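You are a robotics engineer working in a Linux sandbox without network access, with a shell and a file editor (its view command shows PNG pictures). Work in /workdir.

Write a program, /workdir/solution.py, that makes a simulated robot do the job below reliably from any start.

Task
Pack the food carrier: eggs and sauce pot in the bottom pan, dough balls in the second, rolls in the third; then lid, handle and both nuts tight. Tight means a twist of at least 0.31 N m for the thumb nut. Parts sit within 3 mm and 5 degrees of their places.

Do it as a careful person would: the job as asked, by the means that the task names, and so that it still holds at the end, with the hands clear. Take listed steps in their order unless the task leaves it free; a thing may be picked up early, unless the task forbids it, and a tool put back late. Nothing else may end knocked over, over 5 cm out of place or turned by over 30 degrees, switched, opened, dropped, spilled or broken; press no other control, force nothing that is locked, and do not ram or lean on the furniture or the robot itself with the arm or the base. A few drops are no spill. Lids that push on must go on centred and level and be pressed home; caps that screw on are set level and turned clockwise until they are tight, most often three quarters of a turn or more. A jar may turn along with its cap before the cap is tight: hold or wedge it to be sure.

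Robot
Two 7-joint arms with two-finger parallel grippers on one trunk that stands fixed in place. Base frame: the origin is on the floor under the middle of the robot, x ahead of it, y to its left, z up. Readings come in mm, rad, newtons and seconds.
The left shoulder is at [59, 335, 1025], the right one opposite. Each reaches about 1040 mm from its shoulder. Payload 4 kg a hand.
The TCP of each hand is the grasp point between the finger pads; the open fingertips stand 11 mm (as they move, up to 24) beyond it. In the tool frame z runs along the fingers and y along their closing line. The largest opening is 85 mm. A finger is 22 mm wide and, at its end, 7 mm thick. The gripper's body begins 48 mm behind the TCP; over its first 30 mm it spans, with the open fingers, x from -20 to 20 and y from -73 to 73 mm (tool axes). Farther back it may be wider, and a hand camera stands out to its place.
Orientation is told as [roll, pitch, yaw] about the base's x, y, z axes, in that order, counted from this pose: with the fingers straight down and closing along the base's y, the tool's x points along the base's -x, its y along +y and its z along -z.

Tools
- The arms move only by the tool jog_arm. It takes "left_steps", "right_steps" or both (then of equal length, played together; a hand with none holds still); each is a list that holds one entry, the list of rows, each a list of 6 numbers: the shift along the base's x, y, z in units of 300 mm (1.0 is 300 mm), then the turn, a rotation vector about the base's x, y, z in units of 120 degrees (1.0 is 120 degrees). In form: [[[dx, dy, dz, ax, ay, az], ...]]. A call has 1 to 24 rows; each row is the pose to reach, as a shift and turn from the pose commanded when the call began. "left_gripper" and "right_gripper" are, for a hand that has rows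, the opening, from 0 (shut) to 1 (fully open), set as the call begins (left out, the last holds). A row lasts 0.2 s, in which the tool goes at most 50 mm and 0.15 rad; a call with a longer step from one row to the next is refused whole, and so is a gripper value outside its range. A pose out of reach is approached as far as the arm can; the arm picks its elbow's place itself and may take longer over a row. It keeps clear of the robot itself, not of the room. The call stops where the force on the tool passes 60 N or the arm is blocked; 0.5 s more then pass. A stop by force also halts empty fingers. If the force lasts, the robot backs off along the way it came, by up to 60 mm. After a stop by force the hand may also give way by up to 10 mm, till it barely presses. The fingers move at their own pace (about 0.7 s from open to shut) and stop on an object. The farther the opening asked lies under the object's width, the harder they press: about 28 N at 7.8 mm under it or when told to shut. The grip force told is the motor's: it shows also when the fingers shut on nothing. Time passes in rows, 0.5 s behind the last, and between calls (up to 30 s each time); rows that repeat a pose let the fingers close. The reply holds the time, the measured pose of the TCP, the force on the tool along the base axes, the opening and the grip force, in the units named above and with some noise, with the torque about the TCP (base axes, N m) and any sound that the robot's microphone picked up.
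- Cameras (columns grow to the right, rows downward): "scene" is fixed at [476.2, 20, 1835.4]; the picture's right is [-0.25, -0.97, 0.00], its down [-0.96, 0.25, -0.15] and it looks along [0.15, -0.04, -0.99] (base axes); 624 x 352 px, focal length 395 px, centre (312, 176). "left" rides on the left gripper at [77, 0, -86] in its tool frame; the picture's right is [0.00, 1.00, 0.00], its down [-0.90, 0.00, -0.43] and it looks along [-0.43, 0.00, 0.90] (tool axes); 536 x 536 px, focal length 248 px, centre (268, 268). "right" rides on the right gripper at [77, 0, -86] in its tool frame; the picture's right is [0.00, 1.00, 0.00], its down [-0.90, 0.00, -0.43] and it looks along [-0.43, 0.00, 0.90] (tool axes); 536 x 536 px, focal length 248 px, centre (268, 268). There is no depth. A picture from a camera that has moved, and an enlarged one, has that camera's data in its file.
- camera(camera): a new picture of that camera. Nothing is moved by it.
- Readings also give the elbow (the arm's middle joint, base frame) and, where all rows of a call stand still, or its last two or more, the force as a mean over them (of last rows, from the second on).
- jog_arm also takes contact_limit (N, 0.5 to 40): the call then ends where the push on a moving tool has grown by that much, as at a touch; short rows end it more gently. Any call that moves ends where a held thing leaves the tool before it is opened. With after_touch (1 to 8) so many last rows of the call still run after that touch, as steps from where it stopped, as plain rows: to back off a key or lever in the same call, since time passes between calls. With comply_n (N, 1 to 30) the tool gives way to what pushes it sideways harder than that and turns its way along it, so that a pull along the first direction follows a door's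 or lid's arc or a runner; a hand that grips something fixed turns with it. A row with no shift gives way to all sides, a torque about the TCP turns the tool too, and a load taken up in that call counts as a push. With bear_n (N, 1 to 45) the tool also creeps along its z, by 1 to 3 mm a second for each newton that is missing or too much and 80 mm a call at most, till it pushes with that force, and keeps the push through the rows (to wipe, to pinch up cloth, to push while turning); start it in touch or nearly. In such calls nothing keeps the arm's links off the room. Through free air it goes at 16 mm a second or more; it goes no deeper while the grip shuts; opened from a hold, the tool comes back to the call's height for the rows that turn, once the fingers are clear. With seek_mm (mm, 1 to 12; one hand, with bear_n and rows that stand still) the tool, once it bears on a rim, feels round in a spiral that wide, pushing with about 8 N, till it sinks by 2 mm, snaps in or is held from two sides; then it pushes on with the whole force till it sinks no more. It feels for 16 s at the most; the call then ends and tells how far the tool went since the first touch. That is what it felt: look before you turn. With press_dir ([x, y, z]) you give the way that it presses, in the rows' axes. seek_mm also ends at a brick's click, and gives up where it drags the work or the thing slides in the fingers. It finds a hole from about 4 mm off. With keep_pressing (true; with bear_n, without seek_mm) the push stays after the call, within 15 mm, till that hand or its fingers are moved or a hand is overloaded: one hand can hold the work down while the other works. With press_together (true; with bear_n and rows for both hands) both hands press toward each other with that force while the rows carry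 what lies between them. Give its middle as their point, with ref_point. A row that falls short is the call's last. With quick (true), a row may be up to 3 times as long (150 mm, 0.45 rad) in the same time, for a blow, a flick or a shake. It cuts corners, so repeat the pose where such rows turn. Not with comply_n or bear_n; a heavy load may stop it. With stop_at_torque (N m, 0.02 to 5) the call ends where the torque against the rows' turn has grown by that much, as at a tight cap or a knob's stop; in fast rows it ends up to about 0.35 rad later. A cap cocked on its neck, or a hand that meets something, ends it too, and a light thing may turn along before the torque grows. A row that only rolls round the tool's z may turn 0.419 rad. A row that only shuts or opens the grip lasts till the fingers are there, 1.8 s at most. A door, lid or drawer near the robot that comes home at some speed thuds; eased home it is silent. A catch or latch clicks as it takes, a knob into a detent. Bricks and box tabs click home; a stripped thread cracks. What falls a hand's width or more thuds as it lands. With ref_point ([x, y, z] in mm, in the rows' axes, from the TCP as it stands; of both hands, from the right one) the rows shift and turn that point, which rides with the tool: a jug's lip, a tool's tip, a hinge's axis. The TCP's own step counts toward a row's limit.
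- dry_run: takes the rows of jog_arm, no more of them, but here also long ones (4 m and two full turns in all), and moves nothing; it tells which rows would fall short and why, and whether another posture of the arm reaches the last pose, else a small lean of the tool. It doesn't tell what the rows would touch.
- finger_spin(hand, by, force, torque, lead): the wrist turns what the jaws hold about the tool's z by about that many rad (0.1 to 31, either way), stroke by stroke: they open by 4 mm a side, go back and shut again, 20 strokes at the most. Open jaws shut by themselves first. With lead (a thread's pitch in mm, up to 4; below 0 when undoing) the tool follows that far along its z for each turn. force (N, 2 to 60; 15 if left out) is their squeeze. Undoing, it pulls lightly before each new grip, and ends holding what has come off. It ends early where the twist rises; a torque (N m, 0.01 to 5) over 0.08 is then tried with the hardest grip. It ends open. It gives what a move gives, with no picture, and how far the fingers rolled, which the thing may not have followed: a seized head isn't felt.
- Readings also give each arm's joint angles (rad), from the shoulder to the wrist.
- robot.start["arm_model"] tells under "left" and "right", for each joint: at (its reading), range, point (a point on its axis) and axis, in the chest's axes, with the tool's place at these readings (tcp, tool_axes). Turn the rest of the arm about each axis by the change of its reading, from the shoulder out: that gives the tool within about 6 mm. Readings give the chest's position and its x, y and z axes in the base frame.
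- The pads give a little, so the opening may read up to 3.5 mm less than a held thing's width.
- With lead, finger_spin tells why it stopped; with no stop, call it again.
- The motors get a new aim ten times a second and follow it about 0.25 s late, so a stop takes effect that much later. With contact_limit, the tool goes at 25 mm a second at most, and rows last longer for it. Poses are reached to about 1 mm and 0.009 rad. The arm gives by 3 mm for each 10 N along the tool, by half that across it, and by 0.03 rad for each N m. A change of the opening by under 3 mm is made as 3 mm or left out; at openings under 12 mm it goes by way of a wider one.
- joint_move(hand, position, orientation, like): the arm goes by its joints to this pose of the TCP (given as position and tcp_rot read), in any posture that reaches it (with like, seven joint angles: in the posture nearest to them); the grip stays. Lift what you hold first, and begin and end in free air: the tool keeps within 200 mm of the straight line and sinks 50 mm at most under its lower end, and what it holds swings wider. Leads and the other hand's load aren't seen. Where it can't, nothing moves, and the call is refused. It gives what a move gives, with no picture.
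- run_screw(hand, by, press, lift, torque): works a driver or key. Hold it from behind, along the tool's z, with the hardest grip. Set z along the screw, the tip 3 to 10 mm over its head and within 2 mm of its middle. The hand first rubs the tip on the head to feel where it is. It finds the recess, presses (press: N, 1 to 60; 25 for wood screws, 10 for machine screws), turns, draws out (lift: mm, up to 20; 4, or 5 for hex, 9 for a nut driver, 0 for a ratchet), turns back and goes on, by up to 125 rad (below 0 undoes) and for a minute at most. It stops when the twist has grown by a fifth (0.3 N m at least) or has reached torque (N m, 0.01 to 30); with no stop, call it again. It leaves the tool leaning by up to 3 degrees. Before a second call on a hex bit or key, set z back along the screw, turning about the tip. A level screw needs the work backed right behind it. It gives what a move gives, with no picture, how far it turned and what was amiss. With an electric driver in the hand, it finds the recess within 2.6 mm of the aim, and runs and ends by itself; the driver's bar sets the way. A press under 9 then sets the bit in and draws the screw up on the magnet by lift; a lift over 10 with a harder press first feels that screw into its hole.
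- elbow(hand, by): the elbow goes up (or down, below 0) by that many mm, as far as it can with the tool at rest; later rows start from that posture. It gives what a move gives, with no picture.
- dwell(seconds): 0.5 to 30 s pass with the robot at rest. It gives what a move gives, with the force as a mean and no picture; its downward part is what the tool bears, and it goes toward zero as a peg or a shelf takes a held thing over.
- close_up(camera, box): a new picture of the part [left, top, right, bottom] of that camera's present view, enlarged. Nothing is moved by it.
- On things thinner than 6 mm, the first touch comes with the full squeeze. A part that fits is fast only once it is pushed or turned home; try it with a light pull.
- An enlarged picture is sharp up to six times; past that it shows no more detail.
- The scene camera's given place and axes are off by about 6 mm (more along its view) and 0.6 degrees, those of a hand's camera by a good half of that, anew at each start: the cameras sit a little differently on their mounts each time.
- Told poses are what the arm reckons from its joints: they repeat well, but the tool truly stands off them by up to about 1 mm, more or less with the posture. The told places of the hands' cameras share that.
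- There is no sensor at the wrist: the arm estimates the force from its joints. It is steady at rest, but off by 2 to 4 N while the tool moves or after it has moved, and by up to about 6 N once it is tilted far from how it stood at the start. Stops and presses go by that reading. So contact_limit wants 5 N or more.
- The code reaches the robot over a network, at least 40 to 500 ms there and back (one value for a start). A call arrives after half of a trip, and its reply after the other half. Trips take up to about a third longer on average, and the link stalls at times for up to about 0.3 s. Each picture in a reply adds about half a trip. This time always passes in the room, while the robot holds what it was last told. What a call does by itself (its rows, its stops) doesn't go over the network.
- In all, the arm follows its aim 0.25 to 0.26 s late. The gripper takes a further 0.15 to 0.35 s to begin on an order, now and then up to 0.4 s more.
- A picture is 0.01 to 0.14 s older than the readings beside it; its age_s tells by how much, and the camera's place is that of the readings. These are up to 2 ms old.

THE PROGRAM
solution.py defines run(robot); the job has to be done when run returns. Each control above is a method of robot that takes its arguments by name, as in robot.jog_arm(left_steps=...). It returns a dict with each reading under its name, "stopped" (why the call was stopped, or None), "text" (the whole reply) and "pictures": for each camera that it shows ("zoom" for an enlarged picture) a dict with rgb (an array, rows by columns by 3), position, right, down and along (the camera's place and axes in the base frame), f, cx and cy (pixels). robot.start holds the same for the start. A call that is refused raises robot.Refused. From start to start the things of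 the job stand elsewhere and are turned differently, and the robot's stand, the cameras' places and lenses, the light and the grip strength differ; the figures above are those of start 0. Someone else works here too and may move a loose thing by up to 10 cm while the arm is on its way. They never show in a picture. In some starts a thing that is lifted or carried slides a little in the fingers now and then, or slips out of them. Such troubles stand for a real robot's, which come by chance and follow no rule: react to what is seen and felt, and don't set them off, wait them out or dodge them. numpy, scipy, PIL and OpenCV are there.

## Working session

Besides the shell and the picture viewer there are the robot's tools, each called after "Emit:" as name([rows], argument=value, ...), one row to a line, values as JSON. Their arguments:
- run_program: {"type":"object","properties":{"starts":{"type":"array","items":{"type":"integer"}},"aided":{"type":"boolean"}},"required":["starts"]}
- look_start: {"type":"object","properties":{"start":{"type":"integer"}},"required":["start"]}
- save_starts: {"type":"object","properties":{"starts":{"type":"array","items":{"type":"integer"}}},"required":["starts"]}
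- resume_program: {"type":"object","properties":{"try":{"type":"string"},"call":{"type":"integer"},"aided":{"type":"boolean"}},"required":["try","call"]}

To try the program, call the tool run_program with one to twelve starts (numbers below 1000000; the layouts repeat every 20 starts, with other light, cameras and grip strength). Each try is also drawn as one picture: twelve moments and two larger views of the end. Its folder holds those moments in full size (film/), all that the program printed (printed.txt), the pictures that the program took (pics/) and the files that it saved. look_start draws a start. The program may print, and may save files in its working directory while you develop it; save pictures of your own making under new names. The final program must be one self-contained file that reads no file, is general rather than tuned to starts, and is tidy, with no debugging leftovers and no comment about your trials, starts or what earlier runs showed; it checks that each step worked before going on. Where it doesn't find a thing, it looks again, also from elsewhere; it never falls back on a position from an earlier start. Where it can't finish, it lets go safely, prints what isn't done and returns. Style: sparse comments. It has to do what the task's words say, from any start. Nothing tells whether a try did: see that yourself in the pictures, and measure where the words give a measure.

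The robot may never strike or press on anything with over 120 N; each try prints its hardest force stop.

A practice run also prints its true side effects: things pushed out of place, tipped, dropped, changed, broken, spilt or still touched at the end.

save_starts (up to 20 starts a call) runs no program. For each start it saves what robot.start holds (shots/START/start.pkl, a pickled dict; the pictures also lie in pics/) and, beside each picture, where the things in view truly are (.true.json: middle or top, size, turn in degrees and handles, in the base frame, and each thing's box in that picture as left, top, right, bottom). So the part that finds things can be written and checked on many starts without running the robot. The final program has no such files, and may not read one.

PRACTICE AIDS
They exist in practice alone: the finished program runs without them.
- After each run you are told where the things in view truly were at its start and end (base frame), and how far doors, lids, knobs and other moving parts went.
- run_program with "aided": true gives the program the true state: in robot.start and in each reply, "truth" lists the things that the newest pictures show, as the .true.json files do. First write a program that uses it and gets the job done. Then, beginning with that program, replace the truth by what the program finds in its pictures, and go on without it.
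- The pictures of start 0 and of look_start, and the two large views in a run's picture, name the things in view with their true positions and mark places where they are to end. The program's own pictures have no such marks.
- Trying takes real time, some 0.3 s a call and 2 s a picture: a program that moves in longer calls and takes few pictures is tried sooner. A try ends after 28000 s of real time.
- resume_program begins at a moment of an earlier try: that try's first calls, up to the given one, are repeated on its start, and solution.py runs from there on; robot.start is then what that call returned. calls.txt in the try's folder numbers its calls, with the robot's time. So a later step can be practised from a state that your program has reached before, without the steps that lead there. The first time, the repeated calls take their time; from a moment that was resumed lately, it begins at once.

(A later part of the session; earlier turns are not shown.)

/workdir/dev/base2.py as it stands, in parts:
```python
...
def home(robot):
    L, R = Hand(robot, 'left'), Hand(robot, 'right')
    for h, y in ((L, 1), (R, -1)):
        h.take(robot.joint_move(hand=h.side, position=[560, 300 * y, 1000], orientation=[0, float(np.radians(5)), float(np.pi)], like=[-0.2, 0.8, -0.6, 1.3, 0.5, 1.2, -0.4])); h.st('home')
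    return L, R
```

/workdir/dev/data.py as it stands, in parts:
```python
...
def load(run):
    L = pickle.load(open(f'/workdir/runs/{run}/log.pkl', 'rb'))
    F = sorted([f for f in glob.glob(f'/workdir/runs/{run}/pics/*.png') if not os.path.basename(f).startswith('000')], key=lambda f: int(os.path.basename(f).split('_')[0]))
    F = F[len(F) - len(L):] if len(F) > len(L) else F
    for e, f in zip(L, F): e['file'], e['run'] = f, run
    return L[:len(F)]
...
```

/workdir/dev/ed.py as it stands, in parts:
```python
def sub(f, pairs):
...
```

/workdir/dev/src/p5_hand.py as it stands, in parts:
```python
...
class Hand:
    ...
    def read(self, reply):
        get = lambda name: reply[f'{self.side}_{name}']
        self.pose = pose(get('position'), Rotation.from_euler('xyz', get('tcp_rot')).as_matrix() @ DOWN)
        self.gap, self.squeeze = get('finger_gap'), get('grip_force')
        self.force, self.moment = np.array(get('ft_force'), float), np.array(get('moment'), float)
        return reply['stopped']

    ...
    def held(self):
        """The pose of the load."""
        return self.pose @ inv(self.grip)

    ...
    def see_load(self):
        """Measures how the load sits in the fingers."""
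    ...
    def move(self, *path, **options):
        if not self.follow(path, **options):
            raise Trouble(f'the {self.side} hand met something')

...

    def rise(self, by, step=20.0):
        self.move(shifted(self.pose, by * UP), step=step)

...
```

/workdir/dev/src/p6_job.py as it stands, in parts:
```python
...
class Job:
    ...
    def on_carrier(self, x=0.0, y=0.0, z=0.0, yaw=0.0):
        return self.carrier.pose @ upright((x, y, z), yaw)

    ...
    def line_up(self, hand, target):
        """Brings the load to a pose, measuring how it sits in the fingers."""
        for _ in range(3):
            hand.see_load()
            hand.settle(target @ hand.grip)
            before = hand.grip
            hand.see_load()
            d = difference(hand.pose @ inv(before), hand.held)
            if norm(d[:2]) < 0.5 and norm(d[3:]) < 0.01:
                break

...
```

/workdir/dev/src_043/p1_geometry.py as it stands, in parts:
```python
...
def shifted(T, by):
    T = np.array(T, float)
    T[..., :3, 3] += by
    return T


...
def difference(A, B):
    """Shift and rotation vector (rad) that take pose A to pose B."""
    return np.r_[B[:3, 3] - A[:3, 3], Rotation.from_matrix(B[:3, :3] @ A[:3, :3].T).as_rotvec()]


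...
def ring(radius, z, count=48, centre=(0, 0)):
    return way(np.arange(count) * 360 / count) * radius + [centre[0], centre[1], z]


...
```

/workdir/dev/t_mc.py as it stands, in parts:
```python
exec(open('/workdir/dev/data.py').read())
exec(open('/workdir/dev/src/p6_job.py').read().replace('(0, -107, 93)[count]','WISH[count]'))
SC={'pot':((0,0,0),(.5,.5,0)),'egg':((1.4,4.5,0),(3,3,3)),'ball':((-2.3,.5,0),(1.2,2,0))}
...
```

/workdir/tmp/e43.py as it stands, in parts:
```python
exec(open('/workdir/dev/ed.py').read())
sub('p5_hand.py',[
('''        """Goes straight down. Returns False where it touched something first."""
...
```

```bash
cd /workdir; cat dev/src/p1_geometry.py dev/src/p2_parts.py; echo ------; cat solution.py | tail -80
```

```text
"""Packs a three-tier food carrier with two arms. Lengths in mm, angles in degrees."""
from functools import partial
from itertools import product, repeat

import cv2
import numpy as np
from scipy.optimize import least_squares
from scipy.spatial.transform import Rotation

# ---------------------------------------------------------------- geometry

UP = np.array([0.0, 0.0, 1.0])
DOWN = np.diag([-1.0, 1.0, -1.0])
norm = np.linalg.norm
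inv = np.linalg.inv


class Trouble(Exception):
    """A step did not work out."""


def rot(axis, angle):
    return Rotation.from_euler(axis, angle, degrees=True).as_matrix()


def way(angle):
    a = np.radians(angle)
    return np.stack([np.cos(a), np.sin(a), 0 * a], -1)


def heading(v):
    return np.degrees(np.arctan2(v[1], v[0]))


def wrap(angle, period=360):
    return (angle + period / 2) % period - period / 2


def pose(place=(0, 0, 0), axes=np.eye(3)):
    T = np.eye(4)
    T[:3, :3], T[:3, 3] = axes, place
    return T


def upright(place, yaw):
    return pose(place, rot('z', yaw))


def aim(yaw, pitch, roll=0):
    """Tool axes of a hand that leans by pitch toward yaw."""
    return rot('z', yaw) @ rot('x', roll) @ rot('y', pitch) @ DOWN


def shifted(T, by):
    T = np.array(T, float)
    T[..., :3, 3] += by
    return T


def at_height(T, z):
    return shifted(T, (z - T[2, 3]) * UP)


def carried(T, points):
    return np.asarray(points, float) @ np.swapaxes(T[..., :3, :3], -1, -2) + T[..., None, :3, 3]


def between(A, B, share):
    turn = Rotation.from_matrix(B[:3, :3] @ A[:3, :3].T).as_rotvec()
    return pose(A[:3, 3] + share * (B[:3, 3] - A[:3, 3]),
                Rotation.from_rotvec(share * turn).as_matrix() @ A[:3, :3])


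def difference(A, B):
    """Shift and rotation vector (rad) that take pose A to pose B."""
    return np.r_[B[:3, 3] - A[:3, 3], Rotation.from_matrix(B[:3, :3] @ A[:3, :3].T).as_rotvec()]


def apart(A, B):
    return norm(difference(A, B) * [1, 1, 1, 100, 100, 100])


def divided(poses, step):
    """The poses after the first, with steps short enough for a row."""
    out = []
    for A, B in zip(poses, poses[1:]):
        d = difference(A, B)
        count = int(max(1, np.ceil(norm(d[:3]) / step), np.ceil(norm(d[3:]) / 0.14)))
        out += [between(A, B, (i + 1) / count) for i in range(count)]
    return out


def ring(radius, z, count=48, centre=(0, 0)):
    return way(np.arange(count) * 360 / count) * radius + [centre[0], centre[1], z]


def line(a, b, step):
    a, b = np.asarray(a, float), np.asarray(b, float)
    return np.linspace(a, b, int(norm(b - a) / step) + 2)


# ---------------------------------------------------------------- the parts
# A part's frame has its origin under its middle and x along its ears, bar or length.

ROD = 83.0
ROD_TIP = 221.5
FLOOR = 12.0
RIM = 70.1
BOTTOM_RIM = 65.5
PAN_HEIGHT = 58.0
NEST = 4.8
EAR_TOP = 40.0
LID_RIM = 71.3
LID_LIP = 6.0
LID_TOP = 8.5
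BAR_TOP = 26.0
TUBE = 61.5
NUT_HEIGHT = 16.0
PITCH = 1.25
HOLE_TOP = {'pan': EAR_TOP, 'handle': BAR_TOP}


def rim_height(tier):
    return BOTTOM_RIM + tier * (PAN_HEIGHT - NEST)


def floor_height(tier):
    return rim_height(tier) - PAN_HEIGHT + 4 if tier else FLOOR


LID_SEAT = rim_height(2) - LID_LIP
HANDLE_SEAT = LID_SEAT + LID_TOP
NUT_SEAT = HANDLE_SEAT + BAR_TOP

# Half length, half width and height.
FOOD = {'egg': (27.5, 21, 42), 'pot': (21, 21, 39), 'ball': (22, 22, 40), 'roll': (35.5, 27, 40)}
SOFT = ('ball', 'roll')

# Rounded prisms: middle along x, half length of the spine, radius, top, rounding of the top.
SOLIDS = {
    'egg': [(0, 6.5, 21, 42, 20)],
    'pot': [(0, 0, 21, 39, 0)],
    'ball': [(0, 0, 22, 40, 19)],
    'roll': [(0, 8.5, 27, 35, 15), (0, 0, 14, 40, 0)],
    'nut': [(0, 0, 15, 16, 0)],
    'lid': [(0, 0, 71, 9, 0), (0, 0, 12, 28, 0)],
    'handle': [(0, 85, 17, 26, 0), (0, 42, 7, 70, 0)],
    'pan': [(-ROD, 0, 13.5, 40, 0), (ROD, 0, 13.5, 40, 0)],
    'carrier': [(0, 26, 72, 6, 0), (-ROD, 0, 4, ROD_TIP, 0), (ROD, 0, 4, ROD_TIP, 0)],
}
WALLS = {'pan': PAN_HEIGHT, 'carrier': BOTTOM_RIM}


class Thing:
    def __init__(self, kind, T):
        self.kind, self.pose = kind, T
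        self.packed = self.lost = False

    @property
    def place(self):
        return self.pose[:3, 3]

    @property
    def yaw(self):
        return heading(self.pose[:3, 0])

    @property
    def height(self):
        return max([s[3] for s in SOLIDS[self.kind]] + [WALLS.get(self.kind, 0)])

    def distance(self, points):
        """Signed distance of points from the thing and from all that lies under it."""
        local = (points - self.place) @ rot('z', self.yaw)
        x, y, z = local[..., 0], local[..., 1], local[..., 2]
        parts = [(np.hypot(np.maximum(abs(x - mid) - half, 0), y) - radius, z - top, rounding)
                 for mid, half, radius, top, rounding in SOLIDS[self.kind]]
        if self.kind in WALLS:
            parts.append((abs(np.hypot(x, y) - 69.5) - 1.5, z - WALLS[self.kind], 0))
        return np.min([np.hypot(np.maximum(a + r, 0), np.maximum(b + r, 0))
                       + np.minimum(np.maximum(a, b) + r, 0) - r for a, b, r in parts], 0)

    def hull(self):
        """Points round the thing, in its own frame."""
        points = [ring(70, z, 36) for z in (0, PAN_HEIGHT) if self.kind in WALLS]
        for mid, half, radius, top, _ in SOLIDS[self.kind]:
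            points += [ring(radius, z, 16, (mid + x, 0)) for z in (0, top) for x in (-half, 0, half)]
        return np.vstack(points)


def clearance(points, things):
    """Least distance from the things, for each set of points."""
    least = np.full(points.shape[:-2], 60.0)
    low, high = points.reshape(-1, 3).min(0), points.reshape(-1, 3).max(0)
    for thing in things:
        if norm((thing.place - np.clip(thing.place, low, high))[:2]) < 160:
            least = np.minimum(least, thing.distance(points).min(-1))
    return least


# ---------------------------------------------------------------- the gripper

def fingertip(gap):
    """How far the fingertips stand beyond the TCP."""
    return np.sqrt(57.5 ** 2 - (gap / 2 - 5.7) ** 2) - 32.8


def finger_slabs(gap):
    """One side of the gripper as slabs: half thickness in x, outline in y and z."""
    h, t, knuckle = gap / 2, fingertip(gap), (64 + gap / 9, -63 - 0.29 * gap)
    return [(11, [(h, t - 48), (h, t), (h + 7.5, t), (h + 13.3, t - 13), (h + 13.3, t - 39)]),
            (11, [(h + 13.3, t - 39), (h + 31, t - 48), (h + 31, t - 60), knuckle, (45, -100), (0, -48)]),
            (19, [(h, t - 48), (h + 14, t - 48), (30, -90), (5, -90)])]


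def hand_points(gap):
    points = np.vstack([line((x, *a), (x, *b), step)
                        for (half, outline), step, layers in zip(finger_slabs(gap), (7, 7, 20), (2, 5, 2))
                        for x in np.linspace(-half, half, layers) for a, b in zip(outline[:4], outline[1:5])])
    points = np.unique(points.round(3), axis=0)
    body = [ring(47, z, 32) for z in range(-110, -231, -12)]
    camera = [(x, y, z) for x in (60, 94) for y in (-17, 0, 17) for z in (-76, -100)]
    bar = [(77, y, z) for y in range(-48, 49, 16) for z in (-148, -178)]
    return np.vstack([points, points * [1, -1, 1], *body, camera, bar])


------
import numpy as np
def show(robot, r):
    T = robot.camera(camera='left')['truth']; T = T if isinstance(T, list) else T['things']
    print(r.get('left_position'), r.get('left_ft_force'), r.get('stopped'), [(t['centre'], t['tilt'], t['foot_top_z']) for t in T if 'pan' in t['name']])
def run(robot):
    show(robot, robot.start)
    a = np.radians(np.arange(8) * 45)
    rows = [[1.6 * np.cos(x) / 300, 1.6 * np.sin(x) / 300, -1.5 / 300, 0, 0, 0] for x in a] + [[0, 0, -1.5 / 300, 0, 0, 0]] * 2
    show(robot, robot.jog_arm(left_steps=[rows]))
    show(robot, robot.jog_arm(left_steps=[[[0] * 6]], left_gripper=24 / 85))
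    show(robot, robot.jog_arm(left_steps=[[[0, 0, k / 30, 0, 0, 0] for k in (1, 2, 3)]]))
```

```bash
cd /workdir; cat > /tmp/e1.py <<'EOF'
exec(open('/workdir/dev/ed.py').read())
sub('p5_hand.py',[("""    def rise(self, by, step=20.0):
""","""    def jiggle(self):
        \"\"\"Circles a little while it bears down, so that a caught edge slips home.\"\"\"
        self.move(*[shifted(self.pose, by) for by in (*ring(1.6, -1.5, 8), -1.5 * UP)], rest=1)

    def rise(self, by, step=20.0):
""")])
sub('p6_job.py',[("""        hand.see_load()
        off = difference(self.on_carrier(z=seat), hand.held)
""","""        hand.see_load()
        if hand.load.kind != 'handle' and 1.2 < hand.held[2, 3] - self.level - seat < 4:
            hand.jiggle()
            hand.see_load()
        off = difference(self.on_carrier(z=seat), hand.held)
""")])
EOF
python3 /tmp/e1.py; dev/build.sh final; python3 dev/lint.py; grep -n "open(\|pickle\|import \|print(" solution.py; cat dev/src/d_log.py | head -100
```

```text
1654 /workdir/solution.py
undefined {}
unused ['_', '__init__', 'run']
attrs set()
long []
2:from functools import partial
3:from itertools import product, repeat
5:import cv2
6:import numpy as np
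7:from scipy.optimize import least_squares
8:from scipy.spatial.transform import Rotation
1619:                print(f'{self.todo[0]}: {trouble}; trying again')
1653:            print(f'Stopped: {trouble}')
1654:    print('Not done: ' + ', '.join(job.todo) if job.todo else 'The carrier is packed.')


# ---------------------------------------------------------------- development log
import pickle, sys, time, traceback
np.set_printoptions(suppress=True, linewidth=220, precision=1)
LOG, TRACE = [], open('trace.txt', 'w')
STATE = dict(calls=0, truth=None, reply=None, job=None)


def trace(*a):
    print(*a, file=TRACE, flush=True)


def callers():
    f, out = sys._getframe(2), []
    while f and f.f_code.co_name not in ('run', 'work', '_run'):
        if f.f_code.co_name not in ('attempt', '<listcomp>', '<genexpr>', 'jog', 'follow', 'move', 'call', '_look'):
            out.append(f.f_code.co_name)
        f = f.f_back
    return '/'.join(out[::-1])


class Spy:
    def __init__(self, robot):
        self._r, self.start, self.Refused = robot, robot.start, robot.Refused
        self.seen = {}

    def __getattr__(self, name):
        def call(**kw):
            r = getattr(self._r, name)(**kw)
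            STATE['calls'] += 1
            STATE['reply'] = r
            side = kw.get('hand') or kw.get('camera') or ('left' if 'left_steps' in kw else 'right')
            extra = [l for l in r['text'].split('\n') if any(w in l for w in ('reach', 'sound', 'heard', 'thud', 'click', 'crack'))]
            if name in ('camera', 'close_up'):
                T = r.get('truth')
                STATE['truth'] = (T if isinstance(T, list) else T['things']) if T is not None else None
                trace(STATE['calls'], r.get('time_s'), name, side, callers())
            else:
                trace(STATE['calls'], r['time_s'], name[:3], side[0], callers(), len(kw.get(side + '_steps', [[]])[0]), 'p', r[side + '_position'],
                      np.degrees(r[side + '_tcp_rot']), 'F', r[side + '_ft_force'], 'M', r[side + '_moment'], 'gap', r[side + '_finger_gap'], r[side + '_grip_force'],
                      'q', np.round(r[side + '_joint angles'], 1).tolist(), 'STOP ' + r['stopped'][:90] if r['stopped'] else '', extra or '')
            return r
        return call


_plain_look = Hand.look


def _look(self, at=None, zoom=1):
    view = _plain_look(self, at, zoom)
    view.truth, view.n = STATE['truth'], STATE['calls']
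    job = STATE['job']
    LOG.append(dict(n=STATE['calls'], tag=callers(), side=self.side, zoom=at is not None, pose=view.pose, mount=self.mount, f=view.f, middle=view.middle,
                    gap=self.gap, truth=view.truth, load=self.load and self.load.kind, grip=self.grip, tool=self.pose,
                    things=[(t.kind, t.pose.copy(), t.packed, t.lost) for t in job.things]))
    if len(LOG) % 20 == 0:
        pickle.dump(LOG, open('log.pkl', 'wb'))
    return view


Hand.look = _look
_plain_init = Job.__init__


def _init(self, robot):
    STATE['job'] = self
    _plain_init(self, robot)


Job.__init__ = _init
_plain_trouble = Trouble.__init__


def _trouble(self, text):
    trace('TROUBLE', text)
    _plain_trouble(self, f'{text} [call {STATE["calls"]}]')


Trouble.__init__ = _trouble
_run = run


def run(robot):
    try:
        _run(Spy(robot))
    except Exception:
        print(traceback.format_exc()[-900:])
    print('calls', STATE['calls'], 'time', STATE['reply'].get('time_s'), 'cpu', round(time.process_time()))
    pickle.dump(LOG, open('log.pkl', 'wb'))
```

```bash
cd /workdir; cat dev/src/p3_camera.py dev/src/p4_vision.py
```

```text
# ---------------------------------------------------------------- the hand cameras

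CAMERA = pose((76.8, 0, -85.85), rot('y', -25.5) @ rot('z', 90))
FOCAL, MIDDLE = 248.2, 268.0
CONTRAST = np.float32([1, 3, 1.5])

# Edges of one half of the open gripper in the tool frame, dark on the right as the camera sees them.
OUTLINE = np.array([
    [10.61, -49.13, 9.27, 10.18, -42.75, 9.74], [9.57, -42.67, 11.7, -7.93, -42.49, 11.09],
    [-10.22, -42.59, 8.79, -10.47, -42.61, -24.17], [17.14, -31.02, -46.59, 17.34, -21.15, -58.11],
    [10.64, -14.98, -47.84, 10.58, -8.22, -47.82], [10.52, -6.38, -48.19, 10.54, -1.56, -49.5],
    [7.58, -55.82, -22.22, 7.53, -55.76, -10.39], [7.61, -66.14, -32.56, 7.61, -60.98, -30.67]])


def sample(image, uv):
    flat = (uv.reshape(-1, 2) - 0.5).astype(np.float32)
    rows = np.resize(flat, (len(flat) // 256 + 1, 256, 2))
    values = cv2.remap(image, rows, None, cv2.INTER_LINEAR, borderMode=cv2.BORDER_REPLICATE)
    return values.reshape(-1, *image.shape[2:])[:len(flat)].reshape(uv.shape[:-1] + image.shape[2:])


def blur(image, sigma):
    return cv2.GaussianBlur(image, (0, 0), sigma)


def across(a, b):
    """Unit normals of the picture's lines from a to b."""
    d = b - a
    return np.stack([d[..., 1], -d[..., 0]], -1) / np.maximum(norm(d, axis=-1), 1e-9)[..., None]


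def peak(profiles, offsets):
    i = np.clip(profiles.argmax(1), 1, len(offsets) - 2)
    a, b, c = (profiles[np.arange(len(i)), i + k] for k in (-1, 0, 1))
    fine = np.clip(0.5 * (a - c) / np.minimum(a - 2 * b + c, -1e-9), -1, 1)
    return offsets[i] + fine * (offsets[1] - offsets[0]), b


def camera_mount(picture):
    """Where the camera truly sits on the hand, from its picture of the open gripper."""
    half = np.vstack([np.linspace(e[:3], e[3:], 6) for e in OUTLINE])
    along = np.repeat(OUTLINE[:, 3:] - OUTLINE[:, :3], 6, 0) * 0.01
    points = np.vstack([half, half * [1, -1, 1]])
    ahead = points + np.vstack([along, along * [-1, 1, -1]])
    grey = blur(picture['rgb'].astype(np.float32).mean(2), 0.6)

    def mount(m):
        return pose(CAMERA[:3, 3] + m[:3] + [0.2, 0, -0.15], CAMERA[:3, :3] @ Rotation.from_rotvec(m[3:6]).as_matrix())

    def pixels(points, m):
        local = carried(inv(mount(m)), points)
        return [picture['cx'], picture['cy']] + picture['f'] * local[..., :2] / local[..., 2:]

    m = np.zeros(7)
    normals = across(pixels(points, m), pixels(ahead, m))
    shifts = np.stack(np.meshgrid(*[np.arange(-13, 13.1, 1)] * 3), -1).reshape(-1, 3)
    uv, soft = pixels(points - shifts[:, None], m), blur(np.log(grey + 20), 1.5)
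    contrast = sample(soft, uv + 2.5 * normals) - sample(soft, uv - 2.5 * normals)
    m[:3] = shifts[np.clip(contrast, -0.5, 0.8).mean(1).argmax()]
    for reach in (4, 3, 2, 1.5, 1.5):
        uv = pixels(points, m)
        normals = across(uv, pixels(ahead, m))
        offsets = np.arange(-reach, reach + 0.01, 0.25)
        scan = uv[:, None] + normals[:, None] * offsets[:, None]
        side = across(0 * normals, normals)[:, None]
        slope = np.mean([sample(grey, scan + k * side + normals[:, None] / 2)
                         - sample(grey, scan + k * side - normals[:, None] / 2) for k in (-1, 0, 1)], 0)
        offset, strength = peak(slope, offsets)
        edges = uv + normals * offset[:, None]

        def misfit(m):
            r = (((pixels(points, m) - edges) * normals).sum(1) + m[6]) * (strength > 10) / 0.3
            return np.r_[np.sign(r) * np.sqrt(0.6 * np.log1p(r * r / 0.6)), m / [3, 3, 3, 0.005, 0.005, 0.005, 0.3]]

        m = least_squares(misfit, m, x_scale=[1, 1, 1, 0.01, 0.01, 0.01, 1], max_nfev=15).x
    return mount(m)


class View:
    """A picture, the camera's pose for it, and which of its pixels the gripper leaves free."""

    def __init__(self, picture, tool, mount, gap, tint):
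        self.pose = tool @ mount
        self.f, self.middle = picture['f'], np.array([picture['cx'], picture['cy']])
        self.zoom = self.f / FOCAL
        red, green, blue = np.log(blur(picture['rgb'].astype(np.float32), 0.7) + 8).transpose(2, 0, 1)
        # Lightness, redness and yellowness.
        self.tones = np.dstack([green, red - green, green - blue])
        self.tint = tint
        self.fields = {}
        free = np.ones(green.shape, np.uint8)
        for half, outline in finger_slabs(gap):
            for side in (-1, 1):
                corners = [(x, side * y, z) for x in (-half, half) for y, z in outline]
                cv2.fillConvexPoly(free, self.shadow(carried(tool, corners)), 0)
        size = int(5 * self.zoom ** 0.5) | 1
        self.free = cv2.erode(free, np.ones((size, size)), borderType=cv2.BORDER_CONSTANT,
                              borderValue=0).astype(np.float32)

    @property
    def place(self):
        return self.pose[:3, 3]

    def pixels(self, points):
        local = (np.asarray(points, float) - self.place) @ self.pose[:3, :3]
        return self.middle + self.f * local[..., :2] / np.maximum(local[..., 2:], 1)

    def shadow(self, points):
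        return cv2.convexHull(self.pixels(points).astype(np.int32))

    def without(self, points):
        """Leaves out what the body round these points hides."""
        cv2.fillConvexPoly(self.free, self.shadow(points), 0)
        return self

    def scale(self, place):
        """Pixels to the millimetre there."""
        return self.f / max((place - self.place) @ self.pose[:3, 2], 30)

    def sees(self, points):
        return sample(self.free, self.pixels(points)) > 0.99

    def colour(self, points):
        """Redness and yellowness, counted from the board's."""
        return sample(self.tones, self.pixels(points))[..., 1:] - self.tint

    def field(self, warm, width):
        """Edge directions, of up to unit length: of falling redness, or (doubled) of any change."""
        key = warm, max(round(2 * np.log2(width)), 0)
        if key not in self.fields:
            width = 2 ** (key[1] / 2)
            gy, gx = (g * width * CONTRAST for g in np.gradient(blur(self.tones, 0.7 * width), axis=(0, 1)))
            if warm:
                field = -np.dstack([gx[..., 1], gy[..., 1]]) / np.sqrt(gx ** 2 + gy ** 2 + 0.03 ** 2)[..., 1:2]
            else:
                xx, yy, xy = (blur(t.sum(2), 0.5 * width) for t in (gx * gx, gy * gy, gx * gy))
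                field = np.dstack([xx - yy, 2 * xy]) / (xx + yy + 0.035 ** 2)[..., None]
            self.fields[key] = np.dstack([field * self.free[..., None], self.free]).astype(np.float32)
        return self.fields[key]


# ---------------------------------------------------------------- outlines
# An outline is an array of short strokes, each a point and a point just ahead of it.

def strokes(points, closed=False):
    ahead = np.roll(points, -1, 0) - points
    pairs = np.stack([points + ahead / 2, points + ahead * 0.51], 1)
    return pairs if closed else pairs[:-1]


def circle(radius, z, count, x=0.0):
    points = ring(radius, 0, count)
    return np.stack([points, points + np.cross(UP, points) * 0.001], 1) + [x, 0, z]


def polygon(corners, step):
    return np.vstack([strokes(line(a, b, step)) for a, b in zip(corners, np.roll(corners, -1, 0))])


def flanks(a, b, radius, eye, step):
    side = np.cross(np.subtract(b, a), eye - a)
    return np.vstack([strokes(line(a, b, step)) + k * radius * side / norm(side) for k in (-1, 1)])


def silhouette(points, eye, count=40):
    """The outline of the convex body round the points."""
    sight = points.mean(0) - eye
    side = np.cross(sight, [0, 1, 0])
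    local = (points - eye) @ np.stack([side, np.cross(sight, side) / norm(sight), sight], 1)
    flat = (local[:, :2] / local[:, 2:]).astype(np.float32)
    order = cv2.convexHull(flat, returnPoints=False)[:, 0]
    order = np.r_[order, order[0]]
    length = np.r_[0, np.cumsum(norm(np.diff(flat[order], axis=0), axis=1))]
    steps = np.linspace(0, length[-1], count, endpoint=False)
    return strokes(np.stack([np.interp(steps, length, c) for c in points[order].T], 1), closed=True)


def unhidden(outline, eye, radius, top, centre=(0, 0)):
    """The part of an outline that an upright cylinder leaves in sight."""
    start = outline[:, 0]
    ray = (eye - start) * np.clip((top - start[:, 2]) / (eye[2] - start[:, 2]), 0, 1)[:, None]
    start, ray = start[:, :2] - centre, ray[:, :2]
    share = np.clip(-(start * ray).sum(1) / ((ray * ray).sum(1) + 1e-9), 0, 1)
    return outline[(norm(start + share[:, None] * ray, axis=1) > radius) | (outline[:, 0, 2] >= top)]


def lump(half_length, half_width, height, squareness):
    """Points on a rounded body."""
    points = np.vstack([ring(np.cos(a), np.sin(a), 48) for a in np.radians(np.arange(-60, 90, 10))])
    points /= norm(points, squareness, axis=1)[:, None]
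    return (points + UP) * [half_length, half_width, height / 2]


NUT_CORNERS = 15.15 * way(np.arange(15, 360, 30))
BODIES = {'egg': lump(*FOOD['egg'], 2), 'ball': lump(21, 21, 35, 2), 'roll': lump(35.5, 27, 34, 2.7),
          'pot': ring(21, 38), 'nut': np.vstack([NUT_CORNERS + 4.5 * UP, NUT_CORNERS + NUT_HEIGHT * UP])}
KNOB = lump(12, 12, 11, 2) + 17 * UP
PLATE = np.vstack([circle(45, 6, 48)[k * 12:k * 12 + 13] + [x, y, 0]
                   for k, (x, y) in enumerate([(53, 27), (-53, 27), (-53, -27), (53, -27)])]
                  + [strokes(line((-53, y, 6), (53, y, 6), 8)) for y in (-72, 72)]
                  + [strokes(line((x, -27, 6), (x, 27, 6), 8)) for x in (-98, 98)])


def pan_outline(eye):
    ears = np.vstack([circle(r, EAR_TOP, n, x) for r, n in ((13.2, 24), (4.7, 16)) for x in (-ROD, ROD)])
    ears = unhidden(ears, eye, 71.5, PAN_HEIGHT)
    if eye[2] > PAN_HEIGHT + 195:
        return np.vstack([circle(RIM, PAN_HEIGHT, 72), ears])
    # From near by, the rim's inner edge and the floor's edge stand out.
    floor = circle(68, 7, 72)
    crossing = floor[:, 0] + (eye - floor[:, 0]) * (PAN_HEIGHT - 7) / (eye[2] - 7)
    return np.vstack([circle(68.8, PAN_HEIGHT, 96), ears, floor[norm(crossing[:, :2], axis=1) < 64]])


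def lid_outline(eye):
    return np.vstack([circle(LID_RIM, LID_LIP + 1, 72), silhouette(KNOB, eye, 20)])


def handle_outline(eye):
    bar = polygon(np.array([(-97, -12, BAR_TOP), (97, -12, BAR_TOP), (97, 12, BAR_TOP), (-97, 12, BAR_TOP)]), 4)
    bar = np.vstack([bar] + [circle(5, BAR_TOP, 16, x) for x in (-ROD, ROD)])
    # Where the sight lines cross the height of the tube.
    crossing = bar[:, 0] + (eye - bar[:, 0]) * (TUBE - BAR_TOP) / (eye[2] - BAR_TOP)
    covered = (abs(crossing[:, 0]) < 46) & (abs(crossing[:, 1]) < 9)
    return np.vstack([bar[~covered], flanks((-28, 0, TUBE), (28, 0, TUBE), 6.6, eye, 3)])


def nut_outline(eye):
    return np.vstack([silhouette(BODIES['nut'], eye, 48), circle(4.1, NUT_HEIGHT, 16)])


def top_rim(stage):
    """Radius and height of the carrier's top rim, with so many of pans, lid and handle on it."""
    return (RIM, rim_height(stage)) if stage < 3 else (LID_RIM, LID_SEAT + LID_LIP + 1)


def carrier_outline(stage, eye):
    radius, rim = top_rim(stage)
    if stage == 4:
        lid = circle(radius, rim, 72)
        return np.vstack([lid[abs(lid[:, 0, 1]) > 25], handle_outline(eye - HANDLE_SEAT * UP) + HANDLE_SEAT * UP])
    rods = [flanks((x, 0, max(20, rim - 10)), (x, 0, ROD_TIP - 2), 3.6, eye, 4) for x in (-ROD, ROD)]
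    return np.vstack([circle(radius, rim, 72), unhidden(np.vstack([PLATE, *rods]), eye, 72, rim)])


def tip_outline(rods, eye):
    parts = []
    for x in rods:
        body = np.vstack([ring(3.1, ROD_TIP, centre=(x, 0)), ring(4, ROD_TIP - 1.5, centre=(x, 0)),
                          ring(4, ROD_TIP - 16, centre=(x, 0))])
        outer = silhouette(body, eye, 50)
        parts += [outer[outer[:, 0, 2] > ROD_TIP - 14], circle(3.1, ROD_TIP, 24, x)]
    return np.vstack(parts)


OUTLINES = {'pan': pan_outline, 'lid': lid_outline, 'handle': handle_outline, 'nut': nut_outline,
            **{kind: partial(silhouette, BODIES[kind]) for kind in FOOD}}


# ---------------------------------------------------------------- fitting outlines to pictures

def match(view, outline, poses, width, warm=False):
    """How well the outline lies on edges at each pose (up to 1), and the share of it that is in sight."""
    uv, ahead = (view.pixels(carried(poses, outline[:, k])) for k in (0, 1))
    nx, ny = np.moveaxis(across(uv, ahead), -1, 0)
    field = sample(view.field(warm, width), uv)
    if not warm:
        nx, ny = nx * nx - ny * ny, 2 * nx * ny
    share = field[..., 2].mean(-1)
    return (field[..., 0] * nx + field[..., 1] * ny).mean(-1) / np.maximum(share, 0.3), share


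def seen_outline(view, shape, T):
    return shape(carried(inv(T), [view.place])[0])


def search(view, shape, T, reach, step, turns=(0,), warm=False, focus=(0, 0, 0)):
    """The best match among poses shifted by up to reach on the level and turned."""
    span = np.arange(-(reach // step), reach // step + 1) * step
    shifts = np.array([(x, y, 0) for x, y in product(span, span)])
    width = 0.7 * step * view.scale(carried(T, [focus])[0])
    best = -1, T
    for turn in turns:
        turned = pose(T[:3, 3], rot('z', turn) @ T[:3, :3])
        poses = shifted(np.tile(turned, (len(shifts), 1, 1)), shifts)
        score = match(view, seen_outline(view, shape, turned), poses, width, warm)[0]
        best = max(best, (score.max(), poses[score.argmax()]), key=lambda b: b[0])
    return best[1]


def nearest_edges(view, outline, T, reach, warm):
    """For the outline's points in sight: the points, their normals and the edges found along these."""
    uv, ahead = (view.pixels(carried(T, outline[:, k])) for k in (0, 1))
    normals = across(uv, ahead)
    reach = max(reach * view.scale(carried(T, outline[:, 0]).mean(0)), 1.5)
    offsets = np.linspace(-reach, reach, int(5 * reach) | 1)
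    scan = uv[:, None] + normals[:, None] * offsets[:, None]
    side = across(0 * normals, normals)[:, None] * view.zoom ** 0.5
    change = CONTRAST * np.mean([sample(view.tones, scan + k * side - 0.7 * normals[:, None])
                                 - sample(view.tones, scan + k * side + 0.7 * normals[:, None]) for k in (-1, 0, 1)], 0)
    profiles = change[..., 1] if warm else norm(change, axis=-1)
    offset, strength = peak(profiles * np.exp(-0.5 * (offsets / reach) ** 2), offsets)
    ok = (sample(view.free, scan).min(1) > 0.99) & (strength > 0.03) & (abs(offset) < reach)
    return outline[ok, 0], normals[ok], (uv + normals * offset[:, None])[ok]


def fit(views, shape, start, spread, reaches=(2.5, 1.5, 1.0), warm=False, frame=None):
    """The pose near start that puts the outline on edges. Spread: the doubt in shift and turn, in frame."""
    spread = np.array(spread, float) * np.repeat([1, np.pi / 180], 3)
    free = np.diag(spread)[spread > 0]
    frame = pose(start[:3, 3]) if frame is None else frame
    local = inv(frame) @ start
    doubts = [1.5 * view.scale(start[:3, 3]) if warm else 0.6 * view.zoom ** 0.3 for view in views]

    def moved(x):
        d = x @ free
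        return frame @ pose(d[:3], Rotation.from_rotvec(d[3:]).as_matrix()) @ local

    def misfits(x, edges):
        T = moved(x)
        return np.concatenate([((view.pixels(carried(T, points)) - found) * normals).sum(1) / doubt
                               for view, doubt, (points, normals, found) in zip(views, doubts, edges)])

    x, unit = np.zeros(len(free)), np.eye(len(free))
    for reach in reaches:
        edges = [nearest_edges(v, seen_outline(v, shape, moved(x)), moved(x), reach, warm) for v in views]
        slopes = np.stack([misfits(x + 0.01 * e, edges) - misfits(x, edges) for e in unit], 1) / 0.01
        for softness in (3, 1.5, 1, 1):
            r = misfits(x, edges)
            weighted = slopes.T / (1 + (r / softness) ** 2)
            x = x - np.linalg.solve(weighted @ slopes + unit, weighted @ r + x)
    return moved(x)


def quality(view, shape, T, warm=False):
    return match(view, seen_outline(view, shape, T), T, (1.3 if warm else 0.7) * view.scale(T[:3, 3]), warm)


# ---------------------------------------------------------------- finding things

# Bounds of redness and of yellowness.
COLOURS = {'egg': (0.03, 0.21, -0.12, 0.2), 'pot': (0.28, 2, -0.5, 0.1), 'ball': (0.18, 0.5, 0.05, 1.1),
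           'roll': (0.045, 0.25, 0.14, 0.7), 'nut': (-0.2, 0.2, 0.05, 1.3)}
TURNS = {'egg': range(-90, 90, 15), 'roll': range(-90, 90, 12), 'nut': range(-15, 15, 6),
         'pan': range(-90, 90, 3), 'handle': range(-12, 13, 3)}
GOOD_MATCH = 0.5
CELL = 4.0
TABLE = np.stack(np.meshgrid(np.arange(460, 950, CELL), np.arange(-700, 700, CELL), [0.0]), -1)[:, :, 0]


def has_colour(kind, colour):
    red, yellow = np.moveaxis(colour, -1, 0)
    a, b, c, d = COLOURS[kind]
    brass = yellow - 3 * red > 0.2
    return (a < red) & (red < b) & (c < yellow) & (yellow < d) & (brass == (kind == 'nut'))


def locate(view, kind, T, reach, turns=(0,)):
    """How well a thing of that kind matches within reach of T, and its pose there."""
    shape, warm = OUTLINES[kind], kind in FOOD
    T = search(view, shape, T, reach, 2 if reach < 10 else 3, turns, warm)
    T = fit([view], shape, T, (5, 5, 0, 0, 0, 10 * (kind in TURNS)), (4, 3, 3) if warm else (2.5, 1.5, 1), warm)
    score, share = quality(view, shape, T, warm)
    if warm:
        inside = np.vstack([ring(k, 0, 12) for k in (0.4, 0.7)]) * FOOD[kind] + BODIES[kind][:, 2].mean() * UP
        inside = carried(T, inside)
        score *= (has_colour(kind, view.colour(inside)) | ~view.sees(inside)).mean() > 0.55
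    return score * (share > 0.35), T


def refit(thing, view):
    """The thing's pose, if it is still about where it was."""
    score, T = locate(view, thing.kind, thing.pose, 6, TURNS['nut'] if thing.kind == 'nut' else (0,))
    return T if score > GOOD_MATCH else None


def in_plain_view(view, thing, things):
    points = carried(thing.pose, seen_outline(view, OUTLINES[thing.kind], thing.pose))
    clear = points[view.sees(points[:, 0])]
    for other in things:
        if other is not thing and other.kind in WALLS:
            clear = unhidden(clear, view.place, 72, other.place[2] + WALLS[other.kind], other.place[:2])
    sight = view.place - thing.place
    return len(clear) > (0.8 if thing.kind in BODIES else 0.5) * len(points) and norm(sight[:2]) < 0.9 * sight[2]


def summits(scores, places, least, apart, most=6):
    """The places of the highest scores."""
    scores, found = scores.copy(), []
    while scores.max() > least and len(found) < most:
        found.append(places.reshape(-1, 3)[scores.argmax()])
        scores[norm(places - found[-1], axis=-1) < apart] = -1
    return found


def round_things(view, radius, z):
    """Scores for a level circle round each place of the table."""
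    places = TABLE[view.sees(TABLE + z * UP)]
    poses = shifted(np.tile(pose(z * UP), (len(places), 1, 1)), places)
    width = 0.7 * CELL * view.f / (view.place[2] - z)
    score, share = match(view, circle(radius, 0, 24), poses, width)
    return score * np.minimum(share / 0.75, 1), places


def guesses(view, kind, places, allowed=True):
    """Poses where a thing of that kind may stand, among a grid of places."""
    level = places[0, 0, 2]
    if kind in ('pan', 'lid'):
        radius, height = (RIM, PAN_HEIGHT) if kind == 'pan' else (LID_RIM, LID_LIP)
        scores, places = round_things(view, radius, level + height)
        return [pose(p + level * UP) for p in summits(scores, places, 0.35, 40)]
    if kind == 'handle':
        tube = places + TUBE * UP
        light, seen = sample(view.tones, view.pixels(tube))[..., 0], view.sees(tube)
        count, labels = cv2.connectedComponents(((light < np.median(light[seen]) - 0.55) & seen).astype(np.uint8))
        blobs = [b for b in (places[labels == i] for i in range(1, count)) if 400 < len(b) * CELL ** 2 < 4000]
        return [upright(b.mean(0), heading(np.linalg.svd(b - b.mean(0), False)[2][0])) for b in blobs]
    middle = places + BODIES[kind][:, 2].mean() * UP
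    scores = blur((has_colour(kind, view.colour(middle)) & view.sees(middle) & allowed).astype(np.float32),
                  0.6 * SOLIDS[kind][0][2] / CELL)
    return [pose(p) for p in summits(scores, places, 0.35, 1.6 * SOLIDS[kind][0][2])]


def distinct(found, others=()):
    """Of scored things, the best that do not stand in each other's place."""
    kept = []
    for score, thing in sorted(found, key=lambda f: -f[0]):
        middle = (thing.place + 2 * UP)[None]
        if score > GOOD_MATCH and all(t.distance(middle)[0] > 7 and norm((t.place - thing.place)[:2]) > 30
                                      for t in [*kept, *others]):
            kept.append(thing)
    return kept


def on_board(view, thing):
    around = ring(np.abs(thing.hull()[:, 1]).max() + 18, 0, 24) + thing.place
    return (norm(view.colour(around) * CONTRAST[1:], axis=1) < 0.17).mean() > 0.2


def find_things(views, kinds, level, others):
    """Things of these kinds that stand on the board, besides the others."""
    found = []
    for view, kind in product(views, kinds):
        for T in guesses(view, kind, TABLE + level * UP):
            if all(norm(T[:3, 3] - t.place) > (60 if t.kind in WALLS else 20) for t in others):
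                score, T = locate(view, kind, T, {'handle': 18, 'pan': 4}.get(kind, 6), TURNS.get(kind, (0,)))
                thing = Thing(kind, T)
                if in_plain_view(view, thing, others) and on_board(view, thing):
                    found.append((score, thing))
    return distinct(found, others)


def find_packed_food(view, floor, kinds):
    span = np.arange(-68, 69, CELL)
    places = np.stack(np.meshgrid(span, span, [0.0]), -1)[:, :, 0] + floor[:3, 3]
    found = []
    for kind in set(kinds):
        for T in guesses(view, kind, places, norm(places - floor[:3, 3], axis=-1) < 63):
            score, T = locate(view, kind, T, 9, TURNS.get(kind, (0,)))
            if norm(T[:3, 3] - floor[:3, 3]) < 53:
                found.append((score, Thing(kind, T)))
    return distinct(found)


# ---------------------------------------------------------------- measuring the carrier and its parts

def spot_carrier(views, stage, levels):
    """Looks for the carrier all over the table."""
    shape, top, rims = partial(carrier_outline, stage), top_rim(stage), []
    for view, level in product(views, levels):
        scores, places = round_things(view, top[0], level + top[1])
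        rims += [(scores[(places == p).all(1)][0], view, p + level * UP) for p in summits(scores, places, 0.3, 40, 3)]
    best = GOOD_MATCH, None
    spread = (5, 5, 10 * (len(levels) > 1), 0, 0)
    for _, view, place in sorted(rims, key=lambda r: -r[0])[:12]:
        T = fit([view], lambda eye: circle(*top, 72), pose(place), (*spread, 0), (4, 3, 2))
        T = fit([view], shape, search(view, shape, T, 3, 3, range(-90, 90, 2)), (*spread, 5))
        best = max(best, (quality(view, shape, T)[0], T), key=lambda b: b[0])
    return None if best[1] is None else fit(views, shape, best[1], (*spread, 5), (4, 3, 2, 1.5))


def find_carrier(view, carrier, stage, afresh):
    """The carrier's pose. While its rim stays about in place, it is taken not to have turned."""
    shape = partial(carrier_outline, stage)
    T = fit([view], shape, search(view, shape, carrier.pose, 6, 2), (5, 5, 0, 0, 0, 0))
    if afresh or quality(view, shape, T)[0] < GOOD_MATCH:
        T = spot_carrier([view], stage, [carrier.place[2]])
    if T is None:
        raise Trouble('the carrier is not to be seen')
    return upright(T[:3, 3], carrier.yaw + wrap(heading(T[:3, 0]) - carrier.yaw, 180))


def board_tint(view, carrier):
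    around = carried(carrier.pose, np.vstack([ring(r, 0, 90) for r in range(115, 200, 10)]))
    colours = view.colour(around[view.sees(around)]) + view.tint
    alike = norm((colours[:, None] - colours) * CONTRAST[1:], axis=2) < 0.1
    warm = colours[:, 1] > np.percentile(colours[:, 1], 40)
    return np.median(colours[alike[(alike.sum(1) * warm).argmax()]], 0)


def find_rods(views, carrier):
    """The carrier's pose from enlarged pictures of its two rod tips, if they show."""
    shapes = [partial(tip_outline, [x]) for x in (-ROD, ROD)]
    best = 0.25, None
    for turn in (0, -4, 4, -8, 8):
        start, tips = carrier.pose @ upright((0, 0, 0), turn), []
        for view, shape, x in zip(views, shapes, (-ROD, ROD)):
            tips.append(carried(search(view, shape, start, 4, 0.4, focus=(x, 0, ROD_TIP)), [(x, 0, 0)])[0])
        T = upright(np.mean(tips, 0), heading(tips[1] - tips[0]))
        T = fit(views, partial(tip_outline, (-ROD, ROD)), T, (3, 3, 3, 0, 0, 2), (1.5, 1, 0.6, 0.4))
        score = min(match(view, seen_outline(view, shape, T), T, 2)[0] for view, shape in zip(views, shapes))
        best = max(best, (score - 0.01 * abs(turn), T), key=lambda b: b[0])
    return best[1]


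def fit_held(views, kind, held, tool):
    """The pose of the load in the fingers, where it may have turned or slid."""
    shape, view = OUTLINES[kind], views[-1]
    moves = np.array(list(product(range(-6, 7, 2), range(-6, 7, 3), range(-12, 13, 2))))
    slips = np.array([tool @ pose((x, 0, z), rot('y', angle)) @ inv(tool) @ held for x, z, angle in moves])
    scores = match(view, seen_outline(view, shape, held), slips, 1.2 * view.scale(held[:3, 3]))[0]
    starts = [slips[(scores - 0.004 * norm(moves, axis=1)).argmax()]]
    starts += [upright(tool[:3, 3], turn) @ shifted(held, -tool[:3, 3]) for turn in (-1, 0, 1)]
    spread = (3, 0.15, 3, 0.4, 2, 0.7) if kind == 'pan' else (3, 0.4, 3, 1, 2, 1.5)
    fits = [fit(views, shape, T, spread, (2.5, 1.5, 1, 0.7), frame=tool) for T in starts]
    scores = [np.mean([match(v, seen_outline(v, shape, T), T, v.zoom ** 0.5)[0] for v in views]) for T in fits]
    if max(scores) < GOOD_MATCH:
        raise Trouble(f'the {kind} is not to be seen in the fingers')
    return fits[np.argmax(scores)]


def fills_grip(view, kind, held):
    """Whether soft food is seen where the fingers should hold it."""
    outline = carried(held, seen_outline(view, OUTLINES[kind], held)[:, 0])
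    inside = 0.8 * outline + 0.2 * outline.mean(0)
    red = view.colour(inside[view.sees(inside)])[:, 0] > 0.6 * COLOURS[kind][0]
    return red.mean() > (0.88 if kind == 'roll' else 0.7)


def fit_nut(view, T):
    T = search(view, nut_outline, T, 6, 1.5, focus=NUT_HEIGHT * UP)
    T = fit([view], nut_outline, T, (3, 3, 1, 0, 0, 0), (2, 1.2))
    T = search(view, nut_outline, T, 0, 0.3, range(-15, 15, 2), focus=NUT_HEIGHT * UP)
    T = fit([view], nut_outline, T, (3, 3, 1, 0, 0, 10), (0.8, 0.5, 0.4), frame=T @ pose(NUT_HEIGHT * UP))
    if quality(view, nut_outline, T)[0] < GOOD_MATCH:
        raise Trouble('the nut is not to be seen')
    return T


def is_seated(view, kind, seat):
    T = fit([view], OUTLINES[kind], seat, (3, 3, 3, 2, 2, 3 * (kind != 'lid')), (4, 2.5, 1.5, 1))
    off = difference(seat, T)
    return quality(view, OUTLINES[kind], T)[0] > GOOD_MATCH and norm(off[:3]) < 4.5 and norm(off[3:]) < np.radians(4)
```

```bash
cd /workdir; cp -r dev/src dev/src_049; cp solution.py dev/solution_049.py
```

```text
(no output)
```

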